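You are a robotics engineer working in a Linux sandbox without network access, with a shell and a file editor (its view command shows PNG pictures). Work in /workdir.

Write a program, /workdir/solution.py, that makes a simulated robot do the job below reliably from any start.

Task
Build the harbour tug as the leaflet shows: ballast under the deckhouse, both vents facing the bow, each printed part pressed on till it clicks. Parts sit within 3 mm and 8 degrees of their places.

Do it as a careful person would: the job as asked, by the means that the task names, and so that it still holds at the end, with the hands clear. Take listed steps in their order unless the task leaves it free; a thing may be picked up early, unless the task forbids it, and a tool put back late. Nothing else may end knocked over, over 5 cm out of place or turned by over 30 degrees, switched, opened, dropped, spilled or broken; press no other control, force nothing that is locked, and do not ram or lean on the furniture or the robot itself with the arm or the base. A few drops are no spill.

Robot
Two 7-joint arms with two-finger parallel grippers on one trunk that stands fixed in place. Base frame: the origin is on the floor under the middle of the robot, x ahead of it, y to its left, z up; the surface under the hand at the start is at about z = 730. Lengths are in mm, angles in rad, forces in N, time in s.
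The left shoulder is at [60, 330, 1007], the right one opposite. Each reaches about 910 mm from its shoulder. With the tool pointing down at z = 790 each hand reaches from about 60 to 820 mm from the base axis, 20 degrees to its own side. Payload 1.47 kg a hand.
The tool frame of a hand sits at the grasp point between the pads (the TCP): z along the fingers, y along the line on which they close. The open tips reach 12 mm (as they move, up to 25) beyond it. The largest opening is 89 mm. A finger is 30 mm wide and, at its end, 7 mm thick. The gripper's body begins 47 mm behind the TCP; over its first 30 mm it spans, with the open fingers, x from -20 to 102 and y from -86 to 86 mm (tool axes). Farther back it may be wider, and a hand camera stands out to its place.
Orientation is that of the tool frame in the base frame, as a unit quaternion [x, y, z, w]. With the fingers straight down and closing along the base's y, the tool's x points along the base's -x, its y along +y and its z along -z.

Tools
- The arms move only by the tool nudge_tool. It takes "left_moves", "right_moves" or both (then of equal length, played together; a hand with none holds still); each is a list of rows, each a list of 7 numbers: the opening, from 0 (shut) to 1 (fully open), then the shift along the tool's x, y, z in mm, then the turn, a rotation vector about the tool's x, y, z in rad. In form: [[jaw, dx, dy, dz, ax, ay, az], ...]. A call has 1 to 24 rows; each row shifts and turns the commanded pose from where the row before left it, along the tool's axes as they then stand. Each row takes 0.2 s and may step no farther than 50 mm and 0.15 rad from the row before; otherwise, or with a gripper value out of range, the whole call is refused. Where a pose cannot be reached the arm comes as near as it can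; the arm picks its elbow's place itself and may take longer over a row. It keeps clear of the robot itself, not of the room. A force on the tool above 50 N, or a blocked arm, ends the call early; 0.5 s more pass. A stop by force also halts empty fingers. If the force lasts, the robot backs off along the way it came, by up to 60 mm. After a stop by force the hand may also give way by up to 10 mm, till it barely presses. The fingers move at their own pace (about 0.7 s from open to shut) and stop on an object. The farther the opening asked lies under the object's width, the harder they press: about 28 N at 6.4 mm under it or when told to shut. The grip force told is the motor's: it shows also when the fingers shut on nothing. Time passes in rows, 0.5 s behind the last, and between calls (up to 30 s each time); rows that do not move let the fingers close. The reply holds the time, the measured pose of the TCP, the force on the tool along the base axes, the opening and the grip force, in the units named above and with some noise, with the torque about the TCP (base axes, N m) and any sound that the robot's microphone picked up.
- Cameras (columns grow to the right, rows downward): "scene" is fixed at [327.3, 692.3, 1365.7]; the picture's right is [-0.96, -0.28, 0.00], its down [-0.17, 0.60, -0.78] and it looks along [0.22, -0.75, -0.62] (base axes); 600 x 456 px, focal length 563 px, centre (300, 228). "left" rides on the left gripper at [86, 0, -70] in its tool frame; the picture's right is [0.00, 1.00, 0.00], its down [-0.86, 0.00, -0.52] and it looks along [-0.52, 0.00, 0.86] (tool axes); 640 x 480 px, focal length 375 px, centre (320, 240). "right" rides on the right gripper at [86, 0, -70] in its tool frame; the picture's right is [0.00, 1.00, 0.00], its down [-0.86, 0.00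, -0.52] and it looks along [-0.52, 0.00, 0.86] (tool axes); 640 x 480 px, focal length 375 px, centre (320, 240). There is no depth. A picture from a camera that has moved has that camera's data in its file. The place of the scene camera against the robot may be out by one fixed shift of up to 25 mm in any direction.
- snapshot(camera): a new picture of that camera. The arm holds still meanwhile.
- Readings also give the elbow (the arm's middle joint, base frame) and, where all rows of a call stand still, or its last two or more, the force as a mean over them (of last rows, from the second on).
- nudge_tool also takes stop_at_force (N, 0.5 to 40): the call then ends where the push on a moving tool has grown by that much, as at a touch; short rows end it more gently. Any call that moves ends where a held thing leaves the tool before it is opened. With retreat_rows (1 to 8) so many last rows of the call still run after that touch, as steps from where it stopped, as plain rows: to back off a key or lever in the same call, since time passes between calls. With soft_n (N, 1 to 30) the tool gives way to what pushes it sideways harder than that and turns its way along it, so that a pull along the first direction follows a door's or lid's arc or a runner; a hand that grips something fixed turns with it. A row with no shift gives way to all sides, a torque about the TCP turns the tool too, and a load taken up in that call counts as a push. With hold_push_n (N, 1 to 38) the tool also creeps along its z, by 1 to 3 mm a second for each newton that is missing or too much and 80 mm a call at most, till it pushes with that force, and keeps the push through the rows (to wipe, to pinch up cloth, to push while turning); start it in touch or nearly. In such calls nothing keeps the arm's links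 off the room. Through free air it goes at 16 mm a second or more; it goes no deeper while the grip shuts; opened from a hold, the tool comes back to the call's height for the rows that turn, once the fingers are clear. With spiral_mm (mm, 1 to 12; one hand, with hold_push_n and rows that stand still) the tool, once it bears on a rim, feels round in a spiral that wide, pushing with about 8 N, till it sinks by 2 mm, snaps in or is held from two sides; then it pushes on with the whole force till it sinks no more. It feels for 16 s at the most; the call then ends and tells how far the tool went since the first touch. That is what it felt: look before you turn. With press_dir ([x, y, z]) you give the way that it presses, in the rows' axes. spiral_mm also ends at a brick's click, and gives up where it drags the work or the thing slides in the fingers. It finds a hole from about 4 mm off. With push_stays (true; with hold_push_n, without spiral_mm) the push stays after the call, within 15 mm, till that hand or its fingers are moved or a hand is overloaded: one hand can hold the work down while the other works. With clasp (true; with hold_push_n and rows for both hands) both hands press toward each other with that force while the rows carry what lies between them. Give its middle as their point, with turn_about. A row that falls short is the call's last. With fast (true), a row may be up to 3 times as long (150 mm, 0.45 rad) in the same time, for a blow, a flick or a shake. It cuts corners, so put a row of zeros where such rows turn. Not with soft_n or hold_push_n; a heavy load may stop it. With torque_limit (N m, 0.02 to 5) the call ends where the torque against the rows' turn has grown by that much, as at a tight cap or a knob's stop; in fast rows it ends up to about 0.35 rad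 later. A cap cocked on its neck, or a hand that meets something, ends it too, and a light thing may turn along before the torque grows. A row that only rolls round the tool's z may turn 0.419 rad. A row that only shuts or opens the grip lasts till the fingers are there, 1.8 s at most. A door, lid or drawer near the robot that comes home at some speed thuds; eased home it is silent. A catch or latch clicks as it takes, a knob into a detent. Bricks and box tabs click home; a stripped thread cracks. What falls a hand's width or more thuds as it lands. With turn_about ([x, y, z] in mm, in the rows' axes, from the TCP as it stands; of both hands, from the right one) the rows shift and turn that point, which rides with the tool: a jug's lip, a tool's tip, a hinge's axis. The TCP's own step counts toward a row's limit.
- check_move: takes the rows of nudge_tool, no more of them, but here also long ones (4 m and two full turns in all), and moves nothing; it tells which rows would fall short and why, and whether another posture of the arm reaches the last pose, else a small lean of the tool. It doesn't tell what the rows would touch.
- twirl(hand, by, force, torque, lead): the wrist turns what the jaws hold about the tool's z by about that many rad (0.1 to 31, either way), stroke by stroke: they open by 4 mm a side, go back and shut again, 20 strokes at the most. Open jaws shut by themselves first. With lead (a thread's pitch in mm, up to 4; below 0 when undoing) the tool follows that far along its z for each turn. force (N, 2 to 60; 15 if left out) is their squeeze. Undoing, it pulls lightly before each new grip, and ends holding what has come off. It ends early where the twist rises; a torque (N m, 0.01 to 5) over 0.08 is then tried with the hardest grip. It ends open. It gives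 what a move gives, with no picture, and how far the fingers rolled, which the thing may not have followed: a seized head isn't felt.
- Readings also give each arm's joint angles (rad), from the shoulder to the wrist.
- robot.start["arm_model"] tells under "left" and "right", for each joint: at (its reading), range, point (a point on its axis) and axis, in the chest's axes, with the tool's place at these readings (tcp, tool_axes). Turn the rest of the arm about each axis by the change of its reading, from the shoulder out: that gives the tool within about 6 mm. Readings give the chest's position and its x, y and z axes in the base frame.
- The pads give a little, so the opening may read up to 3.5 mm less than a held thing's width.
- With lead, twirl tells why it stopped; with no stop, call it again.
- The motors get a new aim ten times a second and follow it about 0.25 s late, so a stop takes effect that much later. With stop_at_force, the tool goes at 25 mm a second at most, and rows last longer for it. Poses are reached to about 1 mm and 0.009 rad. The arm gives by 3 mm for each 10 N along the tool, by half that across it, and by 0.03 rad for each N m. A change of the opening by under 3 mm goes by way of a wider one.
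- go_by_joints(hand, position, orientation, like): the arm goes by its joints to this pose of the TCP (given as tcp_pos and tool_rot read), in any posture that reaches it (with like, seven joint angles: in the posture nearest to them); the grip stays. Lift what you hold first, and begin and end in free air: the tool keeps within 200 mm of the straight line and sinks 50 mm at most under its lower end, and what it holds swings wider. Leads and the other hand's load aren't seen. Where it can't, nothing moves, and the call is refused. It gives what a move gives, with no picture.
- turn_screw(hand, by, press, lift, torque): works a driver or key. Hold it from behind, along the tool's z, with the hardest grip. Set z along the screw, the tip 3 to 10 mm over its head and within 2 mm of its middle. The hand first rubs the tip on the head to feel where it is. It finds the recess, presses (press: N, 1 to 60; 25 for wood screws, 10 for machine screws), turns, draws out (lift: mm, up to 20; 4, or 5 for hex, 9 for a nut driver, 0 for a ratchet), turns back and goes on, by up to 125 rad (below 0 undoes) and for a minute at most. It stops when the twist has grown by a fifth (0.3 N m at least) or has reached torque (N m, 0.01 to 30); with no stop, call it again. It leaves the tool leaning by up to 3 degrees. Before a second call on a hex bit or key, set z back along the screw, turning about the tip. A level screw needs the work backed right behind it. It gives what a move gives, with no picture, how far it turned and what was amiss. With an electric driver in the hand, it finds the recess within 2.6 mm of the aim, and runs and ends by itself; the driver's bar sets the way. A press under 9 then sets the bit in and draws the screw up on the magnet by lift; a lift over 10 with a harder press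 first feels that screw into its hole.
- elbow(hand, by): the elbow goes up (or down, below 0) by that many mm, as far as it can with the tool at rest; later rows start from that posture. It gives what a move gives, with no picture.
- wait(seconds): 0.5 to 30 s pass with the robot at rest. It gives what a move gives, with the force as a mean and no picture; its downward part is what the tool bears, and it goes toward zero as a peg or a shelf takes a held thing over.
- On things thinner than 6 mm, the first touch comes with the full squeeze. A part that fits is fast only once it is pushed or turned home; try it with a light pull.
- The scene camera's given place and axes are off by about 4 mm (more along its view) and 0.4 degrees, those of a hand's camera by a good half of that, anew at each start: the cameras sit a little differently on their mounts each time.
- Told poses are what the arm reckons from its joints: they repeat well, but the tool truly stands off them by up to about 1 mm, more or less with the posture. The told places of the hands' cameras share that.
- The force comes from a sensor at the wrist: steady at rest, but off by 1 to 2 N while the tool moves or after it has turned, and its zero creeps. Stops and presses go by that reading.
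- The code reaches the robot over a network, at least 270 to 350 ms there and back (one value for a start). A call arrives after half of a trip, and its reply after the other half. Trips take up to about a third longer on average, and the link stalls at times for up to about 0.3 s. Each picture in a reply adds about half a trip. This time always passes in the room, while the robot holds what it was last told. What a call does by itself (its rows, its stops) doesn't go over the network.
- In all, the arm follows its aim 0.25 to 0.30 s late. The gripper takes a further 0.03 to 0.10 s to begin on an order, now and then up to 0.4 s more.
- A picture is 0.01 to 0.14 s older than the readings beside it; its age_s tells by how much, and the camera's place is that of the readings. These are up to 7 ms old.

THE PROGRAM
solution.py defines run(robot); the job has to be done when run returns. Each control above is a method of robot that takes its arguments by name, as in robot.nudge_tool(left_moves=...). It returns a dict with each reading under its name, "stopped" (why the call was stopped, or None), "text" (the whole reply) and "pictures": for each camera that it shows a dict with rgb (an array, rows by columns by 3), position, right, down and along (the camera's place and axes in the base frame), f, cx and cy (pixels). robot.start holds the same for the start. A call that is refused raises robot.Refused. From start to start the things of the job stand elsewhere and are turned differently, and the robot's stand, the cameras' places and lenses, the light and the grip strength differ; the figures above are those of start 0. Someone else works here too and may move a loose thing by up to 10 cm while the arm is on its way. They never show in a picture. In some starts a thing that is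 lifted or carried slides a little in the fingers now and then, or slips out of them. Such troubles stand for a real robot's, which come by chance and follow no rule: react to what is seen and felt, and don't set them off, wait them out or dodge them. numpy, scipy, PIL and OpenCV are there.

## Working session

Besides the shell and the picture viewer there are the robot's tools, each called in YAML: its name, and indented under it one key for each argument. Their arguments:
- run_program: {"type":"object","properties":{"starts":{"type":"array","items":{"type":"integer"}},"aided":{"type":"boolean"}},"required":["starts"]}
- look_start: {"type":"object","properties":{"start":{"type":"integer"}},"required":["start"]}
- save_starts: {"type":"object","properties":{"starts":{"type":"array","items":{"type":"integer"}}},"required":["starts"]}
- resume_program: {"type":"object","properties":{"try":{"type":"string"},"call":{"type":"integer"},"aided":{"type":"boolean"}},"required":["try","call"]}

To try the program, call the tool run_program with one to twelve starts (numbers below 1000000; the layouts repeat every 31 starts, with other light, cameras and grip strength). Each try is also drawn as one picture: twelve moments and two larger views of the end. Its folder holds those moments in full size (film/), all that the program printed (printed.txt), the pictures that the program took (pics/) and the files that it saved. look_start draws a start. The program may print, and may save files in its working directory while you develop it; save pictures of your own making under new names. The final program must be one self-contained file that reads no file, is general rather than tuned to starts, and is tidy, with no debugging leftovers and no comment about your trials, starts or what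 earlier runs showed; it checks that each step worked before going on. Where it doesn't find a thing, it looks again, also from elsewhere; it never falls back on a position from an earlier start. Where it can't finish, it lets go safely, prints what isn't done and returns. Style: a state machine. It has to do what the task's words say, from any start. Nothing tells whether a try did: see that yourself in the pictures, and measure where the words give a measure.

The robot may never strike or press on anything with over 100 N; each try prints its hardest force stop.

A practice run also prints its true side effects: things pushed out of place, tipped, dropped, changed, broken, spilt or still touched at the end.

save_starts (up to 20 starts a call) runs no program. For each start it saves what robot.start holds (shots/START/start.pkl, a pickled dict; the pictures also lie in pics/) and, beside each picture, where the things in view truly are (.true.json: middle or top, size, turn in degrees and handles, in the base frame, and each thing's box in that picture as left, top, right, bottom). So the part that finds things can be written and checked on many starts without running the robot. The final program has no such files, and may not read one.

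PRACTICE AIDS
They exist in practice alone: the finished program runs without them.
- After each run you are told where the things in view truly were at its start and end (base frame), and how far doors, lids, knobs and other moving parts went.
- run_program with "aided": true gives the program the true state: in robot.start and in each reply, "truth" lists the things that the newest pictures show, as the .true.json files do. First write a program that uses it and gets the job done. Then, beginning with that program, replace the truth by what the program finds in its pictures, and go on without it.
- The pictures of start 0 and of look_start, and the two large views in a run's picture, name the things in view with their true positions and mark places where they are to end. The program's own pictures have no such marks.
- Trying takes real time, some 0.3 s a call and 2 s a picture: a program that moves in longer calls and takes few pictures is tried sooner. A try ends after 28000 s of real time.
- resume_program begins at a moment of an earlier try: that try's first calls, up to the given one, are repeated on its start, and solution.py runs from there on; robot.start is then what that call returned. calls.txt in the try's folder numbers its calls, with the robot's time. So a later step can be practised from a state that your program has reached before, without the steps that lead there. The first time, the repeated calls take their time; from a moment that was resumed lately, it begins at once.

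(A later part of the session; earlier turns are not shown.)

View /workdir/dev/m.png

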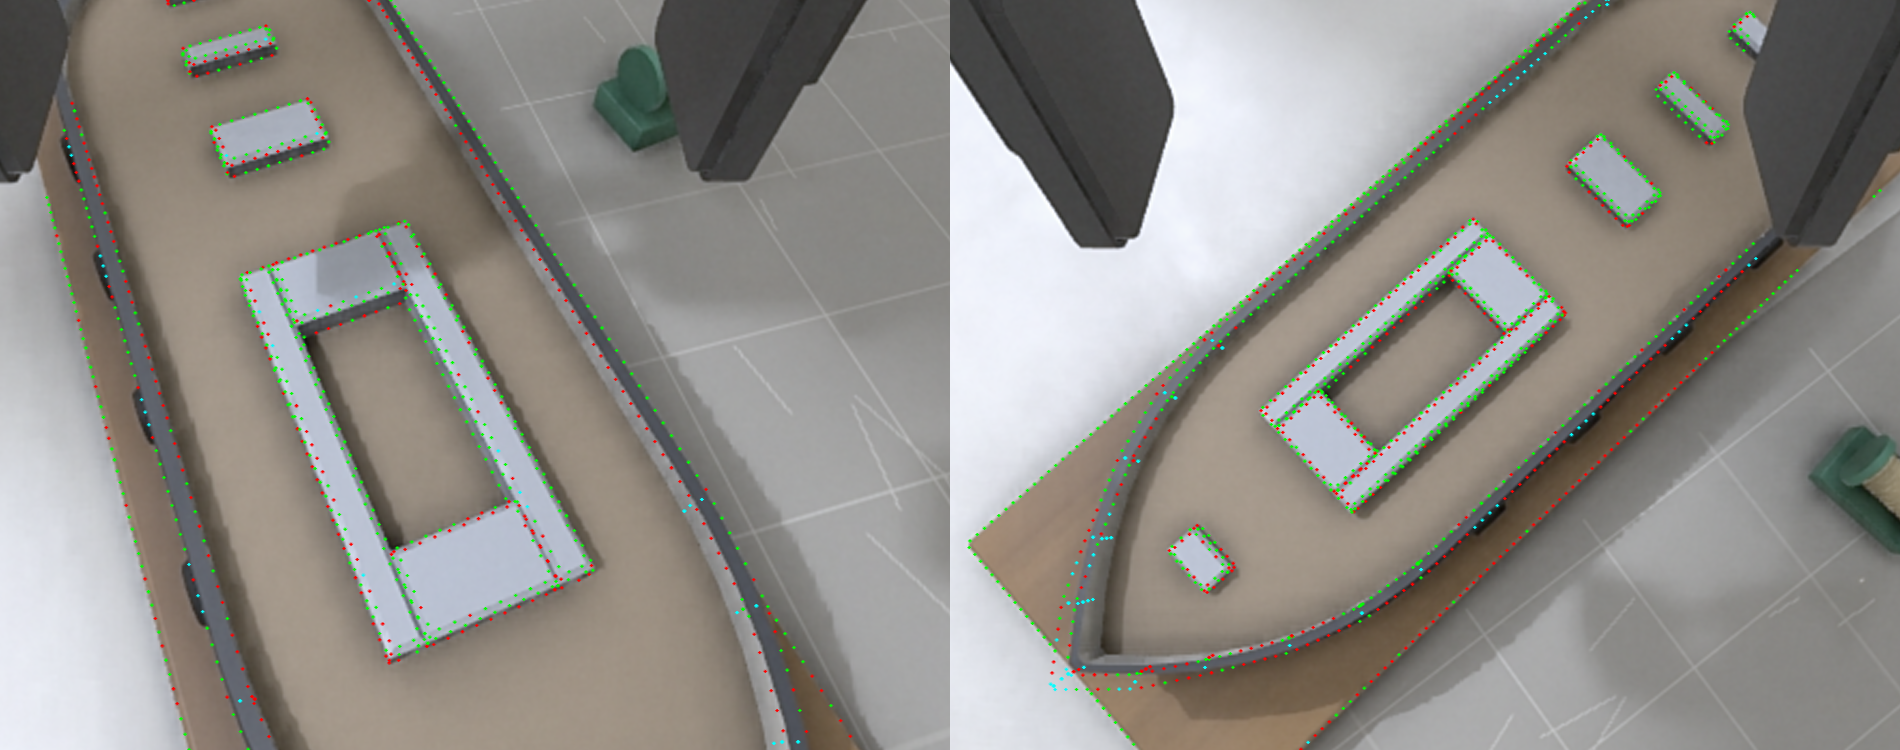

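```bash
cd /workdir && ls -la . src dev && cat src/a_geometry.py
```

```text
.:
total 44
drwxr-xr-x  8 agent agent  4096 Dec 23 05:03 .
drwxr-xr-x 22 root  root   4096 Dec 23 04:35 ..
drwxr-xr-x  2 agent agent  4096 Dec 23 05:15 dev
drwxr-xr-x  2 agent agent  4096 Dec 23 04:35 pics
drwxr-xr-x 10 agent agent  4096 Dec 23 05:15 runs
drwxr-xr-x 33 agent agent  4096 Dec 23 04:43 shots
-rw-r--r--  1 agent agent 12144 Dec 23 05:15 solution.py
drwxr-xr-x  2 agent agent  4096 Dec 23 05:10 src
drwxr-xr-x  3 agent agent  4096 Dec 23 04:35 start0

dev:
total 16140
drwxr-xr-x 2 agent agent    4096 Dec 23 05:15 .
drwxr-xr-x 8 agent agent    4096 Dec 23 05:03 ..
-rw-r--r-- 1 agent agent   74429 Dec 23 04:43 allt.pkl
-rw-r--r-- 1 agent agent    1199 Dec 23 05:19 b2.py
-rw-r--r-- 1 agent agent    1969 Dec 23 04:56 base.py
-rw-r--r-- 1 agent agent    7127 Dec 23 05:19 bundle.py
-rw-r--r-- 1 agent agent     968 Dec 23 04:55 crops.py
-rw-r--r-- 1 agent agent     354 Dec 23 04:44 e1.py
-rw-r--r-- 1 agent agent    1551 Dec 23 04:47 e2.py
-rw-r--r-- 1 agent agent    1149 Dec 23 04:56 e3.py
-rw-r--r-- 1 agent agent    3720 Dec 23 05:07 fingerfit.py
-rw-r--r-- 1 agent agent   11583 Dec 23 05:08 fingers.pkl
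-rw-r--r-- 1 agent agent    5889 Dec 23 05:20 fit.pkl
-rw-r--r-- 1 agent agent    1730 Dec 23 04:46 kin.py
-rw-r--r-- 1 agent agent    1177 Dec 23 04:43 lay.py
-rw-r--r-- 1 agent agent 1430313 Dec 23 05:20 m.png
-rw-r--r-- 1 agent agent 1701965 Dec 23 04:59 m1.png
-rwxr-xr-x 1 agent agent      79 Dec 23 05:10 mk.sh
-rw-r--r-- 1 agent agent     571 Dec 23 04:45 mont.py
-rw-r--r-- 1 agent agent    1707 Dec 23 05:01 ortho.py
-rw-r--r-- 1 agent agent    6281 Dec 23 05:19 params.py
-rw-r--r-- 1 agent agent 5112721 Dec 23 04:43 scenes0.png
-rw-r--r-- 1 agent agent 5055664 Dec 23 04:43 scenes1.png
-rw-r--r-- 1 agent agent 3033594 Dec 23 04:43 scenes2.png
-rw-r--r-- 1 agent agent    1835 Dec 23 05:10 x1.py
-rw-r--r-- 1 agent agent    1640 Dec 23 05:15 x2.py

src:
total 28
drwxr-xr-x 2 agent agent 4096 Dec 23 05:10 .
drwxr-xr-x 8 agent agent 4096 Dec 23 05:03 ..
-rw-r--r-- 1 agent agent 7305 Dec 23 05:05 a_geometry.py
-rw-r--r-- 1 agent agent 7425 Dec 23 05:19 c_edges.py
-rw-r--r-- 1 agent agent 3199 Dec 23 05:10 e_kinematics.py
import itertools
from dataclasses import dataclass

import cv2
import numpy as np
from scipy.spatial.transform import Rotation

# ----------------------------------------------------------------------------
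# Poses (4 x 4 matrices; mm and rad)
# ----------------------------------------------------------------------------

UP = np.array([0.0, 0.0, 1.0])


def pose(at=(0, 0, 0), turn=(0, 0, 0)):
    """A pose from a place and a rotation vector or matrix."""
    turn = np.asarray(turn, float)
    T = np.eye(4)
    T[:3, :3] = turn if turn.ndim == 2 else cv2.Rodrigues(turn)[0]
    T[:3, 3] = at
    return T


def inverse(T):
    return pose(-T[:3, :3].T @ T[:3, 3], T[:3, :3].T)


def apply(T, points):
    return np.asarray(points, float) @ T[:3, :3].T + T[:3, 3]


def shifted(T, by):
    return pose(T[:3, 3] + by, T[:3, :3])


def turn_of(R):
    return Rotation.from_matrix(R[:3, :3]).as_rotvec()


def distance(A, B):
    return float(np.linalg.norm(A[:3, 3] - B[:3, 3]))


def angle(A, B):
    return float(np.arccos(np.clip((np.trace(A[:3, :3].T @ B[:3, :3]) - 1) / 2, -1, 1)))


def unit(v):
    return v / np.maximum(np.linalg.norm(v, axis=-1, keepdims=True), 1e-9)


# ----------------------------------------------------------------------------
# Shapes: unions of convex solids
# ----------------------------------------------------------------------------

class Solid:
    """A convex solid of one paint, lofted through rings of equally many corners."""

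    def __init__(self, paint, rings, traced=True):
        rings = np.array(rings, float)
        count, k = rings.shape[:2]
        self.paint = paint
        self.corners = rings.reshape(-1, 3)
        ahead = np.roll(rings, -1, axis=1)
        sides = np.cross(ahead[1:] - rings[:-1], rings[1:] - ahead[:-1]).reshape(-1, 3)
        caps = [np.cross(rings[i], ahead[i]).sum(0) for i in (0, -1)]
        normals = unit(np.vstack([sides, caps]))
        anchors = np.vstack([rings[:-1].reshape(-1, 3), rings[[0, -1], 0]])
        outward = np.sum(normals * (anchors - self.corners.mean(0)), 1)
        self.normals = normals * np.sign(outward)[:, None]
        self.offsets = np.sum(self.normals * anchors, 1)
        edges = []
        for i, j in itertools.product(range(count if traced else 0), range(k)):
            here, last = i * k + j, i == count - 1
            edges.append((here, i * k + (j + 1) % k,
                          here - k if i else len(sides), len(sides) + 1 if last else here))
            if not last:
                edges.append((here, here + k, here, i * k + (j - 1) % k))
        self.edges = np.array(edges, int).reshape(-1, 4)


def block(paint, size, z, at=(0, 0), chamfer=0.0, traced=True):
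    """A box between the heights z, with its top edges chamfered."""
    def ring(inset, height):
        return [(at[0] + sx * (size[0] / 2 - inset), at[1] + sy * (size[1] / 2 - inset), height)
                for sx, sy in ((1, 1), (-1, 1), (-1, -1), (1, -1))]
    rings = [ring(0, z[0]), ring(0, z[1] - chamfer)]
    if chamfer:
        rings.append(ring(chamfer, z[1]))
    return Solid(paint, rings, traced)


def turned(paint, profile, axis=2, at=(0, 0, 0), sides=16, traced=True):
    """A body of revolution; the profile lists (place along the axis, radius)."""
    turns = 2 * np.pi * (np.arange(sides) + 0.5) / sides
    swell = 3 / (1 + 2 * np.cos(np.pi / sides))
    rings = [np.c_[np.full(sides, h), swell * r * np.cos(turns), swell * r * np.sin(turns)]
             for h, r in profile]
    return Solid(paint, np.roll(rings, axis, axis=2) + at, traced)


class Shape:
    """Solids gathered into arrays, for casting rays, tracing outlines and testing room."""

    def __init__(self, solids):
        self.solids = solids
        self.corners = np.vstack([s.corners for s in solids])
        self.normals = np.vstack([s.normals for s in solids])
        self.offsets = np.concatenate([s.offsets for s in solids])
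        self.paints = np.array([PAINT_NAMES.index(s.paint) for s in solids])
        corner0 = np.cumsum([0] + [len(s.corners) for s in solids])
        self.first_face = np.cumsum([0] + [len(s.normals) for s in solids])[:-1]
        self.edges = np.vstack([s.edges + (c, c, f, f)
                                for s, c, f in zip(solids, corner0, self.first_face)])
        self.creased = np.sum(self.normals[self.edges[:, 2]] * self.normals[self.edges[:, 3]], 1) < 0.8
        self.low, self.high = self.corners.min(0), self.corners.max(0)
        self.middle = (self.low + self.high) / 2
        self.radius = np.linalg.norm(self.corners - self.middle, axis=1).max()

    def cast(self, eye, rays):
        """Range and paint of what unit rays from the eye hit first (inf and -1 for a miss)."""
        reach = np.full(len(rays), np.inf)
        paint = np.full(len(rays), -1)
        to_middle = self.middle - eye
        near = np.flatnonzero(to_middle @ to_middle - (rays @ to_middle) ** 2 < self.radius ** 2)
        if len(near):
            rate = (rays[near] @ self.normals.T).astype(np.float32)
            rate[np.abs(rate) < 1e-7] = 1e-7
            at = (self.offsets - self.normals @ eye).astype(np.float32) / rate
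            enter = np.maximum.reduceat(np.where(rate < 0, at, -np.inf), self.first_face, axis=1)
            leave = np.minimum.reduceat(np.where(rate > 0, at, np.inf), self.first_face, axis=1)
            enter[(enter > leave) | (enter < 0)] = np.inf
            reach[near] = enter.min(1)
            paint[near] = np.where(np.isfinite(reach[near]), self.paints[enter.argmin(1)], -1)
        return reach, paint

    def outline(self, eye, spacing):
        """Edges and fractions along them: even samples of the contours and creases facing the eye."""
        facing = self.normals @ eye > self.offsets
        one, other = facing[self.edges[:, 2]], facing[self.edges[:, 3]]
        edges = self.edges[(one != other) | (one & self.creased)]
        lengths = np.linalg.norm(self.corners[edges[:, 1]] - self.corners[edges[:, 0]], axis=1)
        counts = np.maximum(np.round(lengths / spacing), 1).astype(int)
        which = np.repeat(np.arange(len(edges)), counts)
        within = np.arange(len(which)) - (np.cumsum(counts) - counts)[which]
        return edges[which], (within + 0.5) / counts[which]

    def gap(self, points):
        """How far each point lies outside the shape (a lower bound; below 0 inside)."""
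        outside = points @ self.normals.T - self.offsets
        return np.maximum.reduceat(outside, self.first_face, axis=1).min(1)

    def skin(self, spacing):
        """Points spread over the solids' surfaces."""
        axes = [np.linspace(a, b, int((b - a) / spacing) + 2) for a, b in zip(self.low, self.high)]
        grid = np.stack(np.meshgrid(*axes), -1).reshape(-1, 3)
        points = [self.corners]
        for solid in self.solids:
            outside = grid @ solid.normals.T - solid.offsets
            face, depth = outside.argmax(1), outside.max(1)
            close = np.abs(depth) < 0.55 * spacing
            onto = grid[close] - depth[close, None] * solid.normals[face[close]]
            points.append(np.clip(onto, solid.corners.min(0), solid.corners.max(0)))
        points = np.vstack(points)
        return points[np.unique(np.round(points / (0.7 * spacing)), axis=0, return_index=True)[1]]
```

```bash
cd /workdir && cat src/c_edges.py src/e_kinematics.py
```

```text
# ----------------------------------------------------------------------------
# Pictures, and fitting a shape's outline to the edges in them
# ----------------------------------------------------------------------------

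PAINT_RGB = np.array(list(PAINTS.values()) + [(0.75, 0.75, 0.75)])   # last: unknown ground
PAINT_LIGHT = PAINT_RGB.mean(1)
PAINT_TINT = PAINT_RGB - PAINT_LIGHT[:, None]


def colour_cast(images):
    """The camera's tint, taken from the near-grey pixels that fill most of its pictures."""
    pixels = np.vstack([rgb[2::4, 2::4].reshape(-1, 3) for rgb in images]).astype(float)
    light = pixels.mean(1)
    usable = (light > 60) & (pixels.max(1) < 245)
    tints = pixels[usable] / light[usable, None]
    cast = np.ones(3)
    for width in (0.25, 0.12, 0.06, 0.04):
        cast = np.median(tints[np.linalg.norm(tints - cast, axis=1) < width], axis=0)
    return cast


class Picture:
    """A white-balanced picture with its camera's pose (x right, y down, z along the view)."""

    def __init__(self, shot, cast, mount_error=np.eye(4)):
        axes = np.array([shot["right"], shot["down"], shot["along"]], float).T
        self.told = pose(shot["position"], Rotation.from_matrix(axes).as_matrix())
        self.camera = self.told @ mount_error
        self.focal = shot["f"]
        self.centre = np.array([shot["cx"], shot["cy"]]) - 0.5
        image = shot["rgb"].astype(np.float32) / np.float32(cast)
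        self.image = cv2.GaussianBlur(image / np.percentile(image.mean(2), 90), (0, 0), 0.6).astype(np.float32)
        self.hand = []          # the (shape, pose) of the fingers and of what they hold

    @property
    def eye(self):
        return self.camera[:3, 3]

    def project(self, points):
        local = (points - self.eye) @ self.camera[:3, :3]
        return self.centre + self.focal * local[..., :2] / np.maximum(local[..., 2:], 1.0)

    def rays(self, pixels):
        flat = (pixels - self.centre) / self.focal
        return unit(np.concatenate([flat, np.ones_like(flat[..., :1])], -1)) @ self.camera[:3, :3].T

    def inside(self, pixels, margin=2):
        size = np.array(self.image.shape[1::-1])
        return np.all((pixels > margin) & (pixels < size - 1 - margin), axis=-1)

    def sample(self, pixels):
        return cv2.remap(self.image, pixels.astype(np.float32), None, cv2.INTER_LINEAR,
                         borderMode=cv2.BORDER_REPLICATE)

    def cast(self, things, pixels):
        """Range, paint and index of the (shape, pose) that each pixel should show."""
        rays = self.rays(pixels)
        reach = np.full(len(rays), np.inf)
        paint, owner = np.full(len(rays), -1), np.full(len(rays), -1)
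        for index, (shape, T) in enumerate(things):
            its_reach, its_paint = shape.cast(apply(inverse(T), self.eye), rays @ T[:3, :3])
            nearer = its_reach < reach
            reach[nearer], paint[nearer], owner[nearer] = its_reach[nearer], its_paint[nearer], index
        return reach, paint, owner


class Trace:
    """Visible points on a shape's outline in one picture, with the contrast expected at each."""

    def __init__(self, picture, shape, T, others=()):
        self.picture = picture
        eye = apply(inverse(T), picture.eye)
        scale = np.linalg.norm(eye - shape.middle) / picture.focal
        edges, along = shape.outline(eye, max(3 * scale, shape.radius / 60))
        start, end = shape.corners[edges[:, 0]], shape.corners[edges[:, 1]]
        points, tangents = start + (end - start) * along[:, None], unit(end - start)
        pixels, across = self.locate(apply(T, points), tangents @ T[:3, :3].T)
        keep = picture.inside(pixels, 4)
        things = [(shape, T), *others]
        far = np.linalg.norm(points - eye, axis=1)
        keep[keep] = picture.cast(things, pixels[keep])[0] > far[keep] - 0.3
        pixels, across, far = pixels[keep], across[keep], far[keep]
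        sides = [picture.cast(things, pixels + side * across)[1] for side in (-0.9, 0.9)]
        clear = np.ones(len(far), bool)
        for side in (-3, 3):
            clear &= picture.cast(others, pixels + side * across)[0] > far - 1.5
        keep[keep] = clear
        self.edges, self.along = edges[keep], along[keep]
        self.points, self.tangents, self.across = points[keep], tangents[keep], across[clear]
        self.expect(sides[0][clear], sides[1][clear])

    def expect(self, before, after):
        """Look for a change of tint where there is one, since shadows have none; else of lightness."""
        tint = PAINT_TINT[after] - PAINT_TINT[before]
        ratio = np.log(PAINT_LIGHT[after] / PAINT_LIGHT[before])
        tinted = np.linalg.norm(tint, axis=1) > 0.11
        stark = np.abs(ratio) > 0.45
        grey = np.where(ratio < 0, -0.3, 0.3) * (stark | ~tinted)
        self.contrast = unit(tint) * tinted[:, None] + grey[:, None]
        self.signed = tinted | stark
        self.trust = np.where(self.signed, 1.0, np.where(before == after, 0.15, 0.4))

    def locate(self, points, tangents):
        pixels = self.picture.project(points)
        along = unit(self.picture.project(points + 0.1 * tangents) - pixels)
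        return pixels, along[:, ::-1] * (1, -1)

    def support(self, poses, width=1.2):
        """For many nearby poses, the summed evidence for the outline (trust.sum() at best)."""
        if not len(self.points):
            return np.zeros(len(poses))
        pixels = self.picture.project(self.points @ poses[:, :3, :3].transpose(0, 2, 1) + poses[:, None, :3, 3])
        step = self.picture.sample(pixels + width * self.across) - self.picture.sample(pixels - width * self.across)
        slope = np.einsum("knc,nc->kn", step, self.contrast)
        slope = np.where(self.signed, slope, np.abs(slope))
        return (slope / (np.abs(slope) + 0.04)) @ self.trust

    def measure(self, T, search):
        """Per point: its place, pixels per mm of its motion, its miss in pixels, and a weight."""
        picture = self.picture
        points = apply(T, self.points)
        if not len(points):
            return points, points, np.zeros(0), np.zeros(0)
        pixels, across = self.locate(points, self.tangents @ T[:3, :3].T)
        steps = np.arange(-search - 1.5, search + 1.6, 0.5)
        strips = pixels[:, None] + steps[None, :, None] * across[:, None]
        beside = across[:, None, ::-1] * (1, -1)
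        colours = sum(picture.sample(strips + k * beside) for k in (-1, 0, 1)) / 3
        profile = np.einsum("nsc,nc->ns", colours, self.contrast)
        slope = profile[:, 2:] - profile[:, :-2]
        slope = np.where(self.signed[:, None], slope, np.abs(slope))
        left, mid, right, steps = slope[:, :-2], slope[:, 1:-1], slope[:, 2:], steps[2:-2]
        peaks = np.where((mid >= left) & (mid > right) & (mid > 0), mid, 0)
        best = np.argmax(np.sqrt(peaks) * np.exp(-(steps / search) ** 2), axis=1)
        left, mid, right, strength = (a[np.arange(len(best)), best] for a in (left, mid, right, peaks))
        miss = steps[best] + 0.25 * (left - right) / np.minimum(left - 2 * mid + right, -1e-6) * (strength > 0)
        weight = self.trust * strength ** 2 / (strength ** 2 + 0.015 ** 2)
        local = (points - picture.eye) @ picture.camera[:3, :3]
        gain = np.c_[across, -np.sum(across * local[:, :2], 1) / local[:, 2]] * picture.focal / local[:, 2:]
        return points, gain @ picture.camera[:3, :3].T, miss, weight


# ----------------------------------------------------------------------------
# Arm kinematics
# ----------------------------------------------------------------------------

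class Kinematics:
    """Forward and inverse kinematics of one arm, for many poses at once."""

    EASE = np.array([1.0, 1.0, 0.1, 1.0, 0.7, 1.0, 1.0])     # keeps the elbow up
    LIMITS = np.array([(-2.6, 2.6), (-1.5, 1.8), (-1.5, 1.5), (0.6, 2.85), (-2.2, 2.2), (-1.3, 2.6), (-2.85, 2.85)])

    def __init__(self, start, side):
        model = start["arm_model"][side]
        chest = pose(start["chest position"], np.array(start["chest axes"]).T)
        self.rest = np.array(model["at"])
        self.points = apply(chest, model["point"])
        self.axes = unit(np.array(model["axis"]) @ chest[:3, :3].T)
        self.tool = chest @ pose(model["tcp"], np.array(model["tool_axes"]).T)
        self.shoulder = self.points[0]

    def forward(self, joints):
        """Tool poses, and the joints' points and axes."""
        count = len(joints)
        R, t = np.tile(np.eye(3), (count, 1, 1)), np.zeros((count, 3))
        points, axes = [], []
        for point, axis, turn in zip(self.points, self.axes, (joints - self.rest).T):
            points.append(R @ point + t)
            axes.append(R @ axis)
            R = R @ Rotation.from_rotvec(turn[:, None] * axis).as_matrix()
            t = points[-1] - R @ point
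        T = np.tile(np.eye(4), (count, 1, 1))
        T[:, :3, :3], T[:, :3, 3] = R, t
        return T @ self.tool, np.stack(points, 1), np.stack(axes, 1)

    def solve(self, goals, guess=None):
        """Joint angles for the tool poses, and whether each is reached well inside the limits."""
        goals = np.asarray(goals)
        if guess is None:
            joints = np.tile([0.0, 0.4, 0.0, 1.7, 0.0, 1.1, 0.0], (len(goals), 1))
            away = goals[:, :3, 3] - self.shoulder
            joints[:, 0] = np.arctan2(away[:, 1], away[:, 0]) * self.axes[0, 2]
            T, _, axes = self.forward(joints)
            have, want = T[:, :3, 1], goals[:, :3, 1]
            joints[:, 6] = np.arctan2(np.sum(np.cross(have, want) * axes[:, 6], 1), np.sum(have * want, 1))
        else:
            joints = np.array(np.broadcast_to(guess, (len(goals), 7)))
        for _ in range(25):
            T, points, axes = self.forward(joints)
            turn = Rotation.from_matrix(goals[:, :3, :3] @ T[:, :3, :3].transpose(0, 2, 1)).as_rotvec()
            miss = np.c_[(goals[:, :3, 3] - T[:, :3, 3]) / 300, turn]
            if np.abs(miss).max() < 1e-3:
                break
            J = np.concatenate([np.cross(axes, T[:, None, :3, 3] - points) / 300, axes], 2)
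            eased = J * self.EASE[:, None]
            step = (eased @ np.linalg.solve(J.transpose(0, 2, 1) @ eased + 3e-4 * np.eye(6), miss[..., None]))[..., 0]
            joints += step * np.minimum(1, 0.4 / (np.abs(step).max(1, keepdims=True) + 1e-9))
            joints[:, :6] = np.clip(joints[:, :6], *self.LIMITS[:6].T)
        if guess is None:
            joints[:, 6] = (joints[:, 6] + np.pi) % (2 * np.pi) - np.pi
        return joints, (np.abs(miss).max(1) < 3e-3) & (np.abs(joints[:, 6]) < self.LIMITS[6, 1])
```

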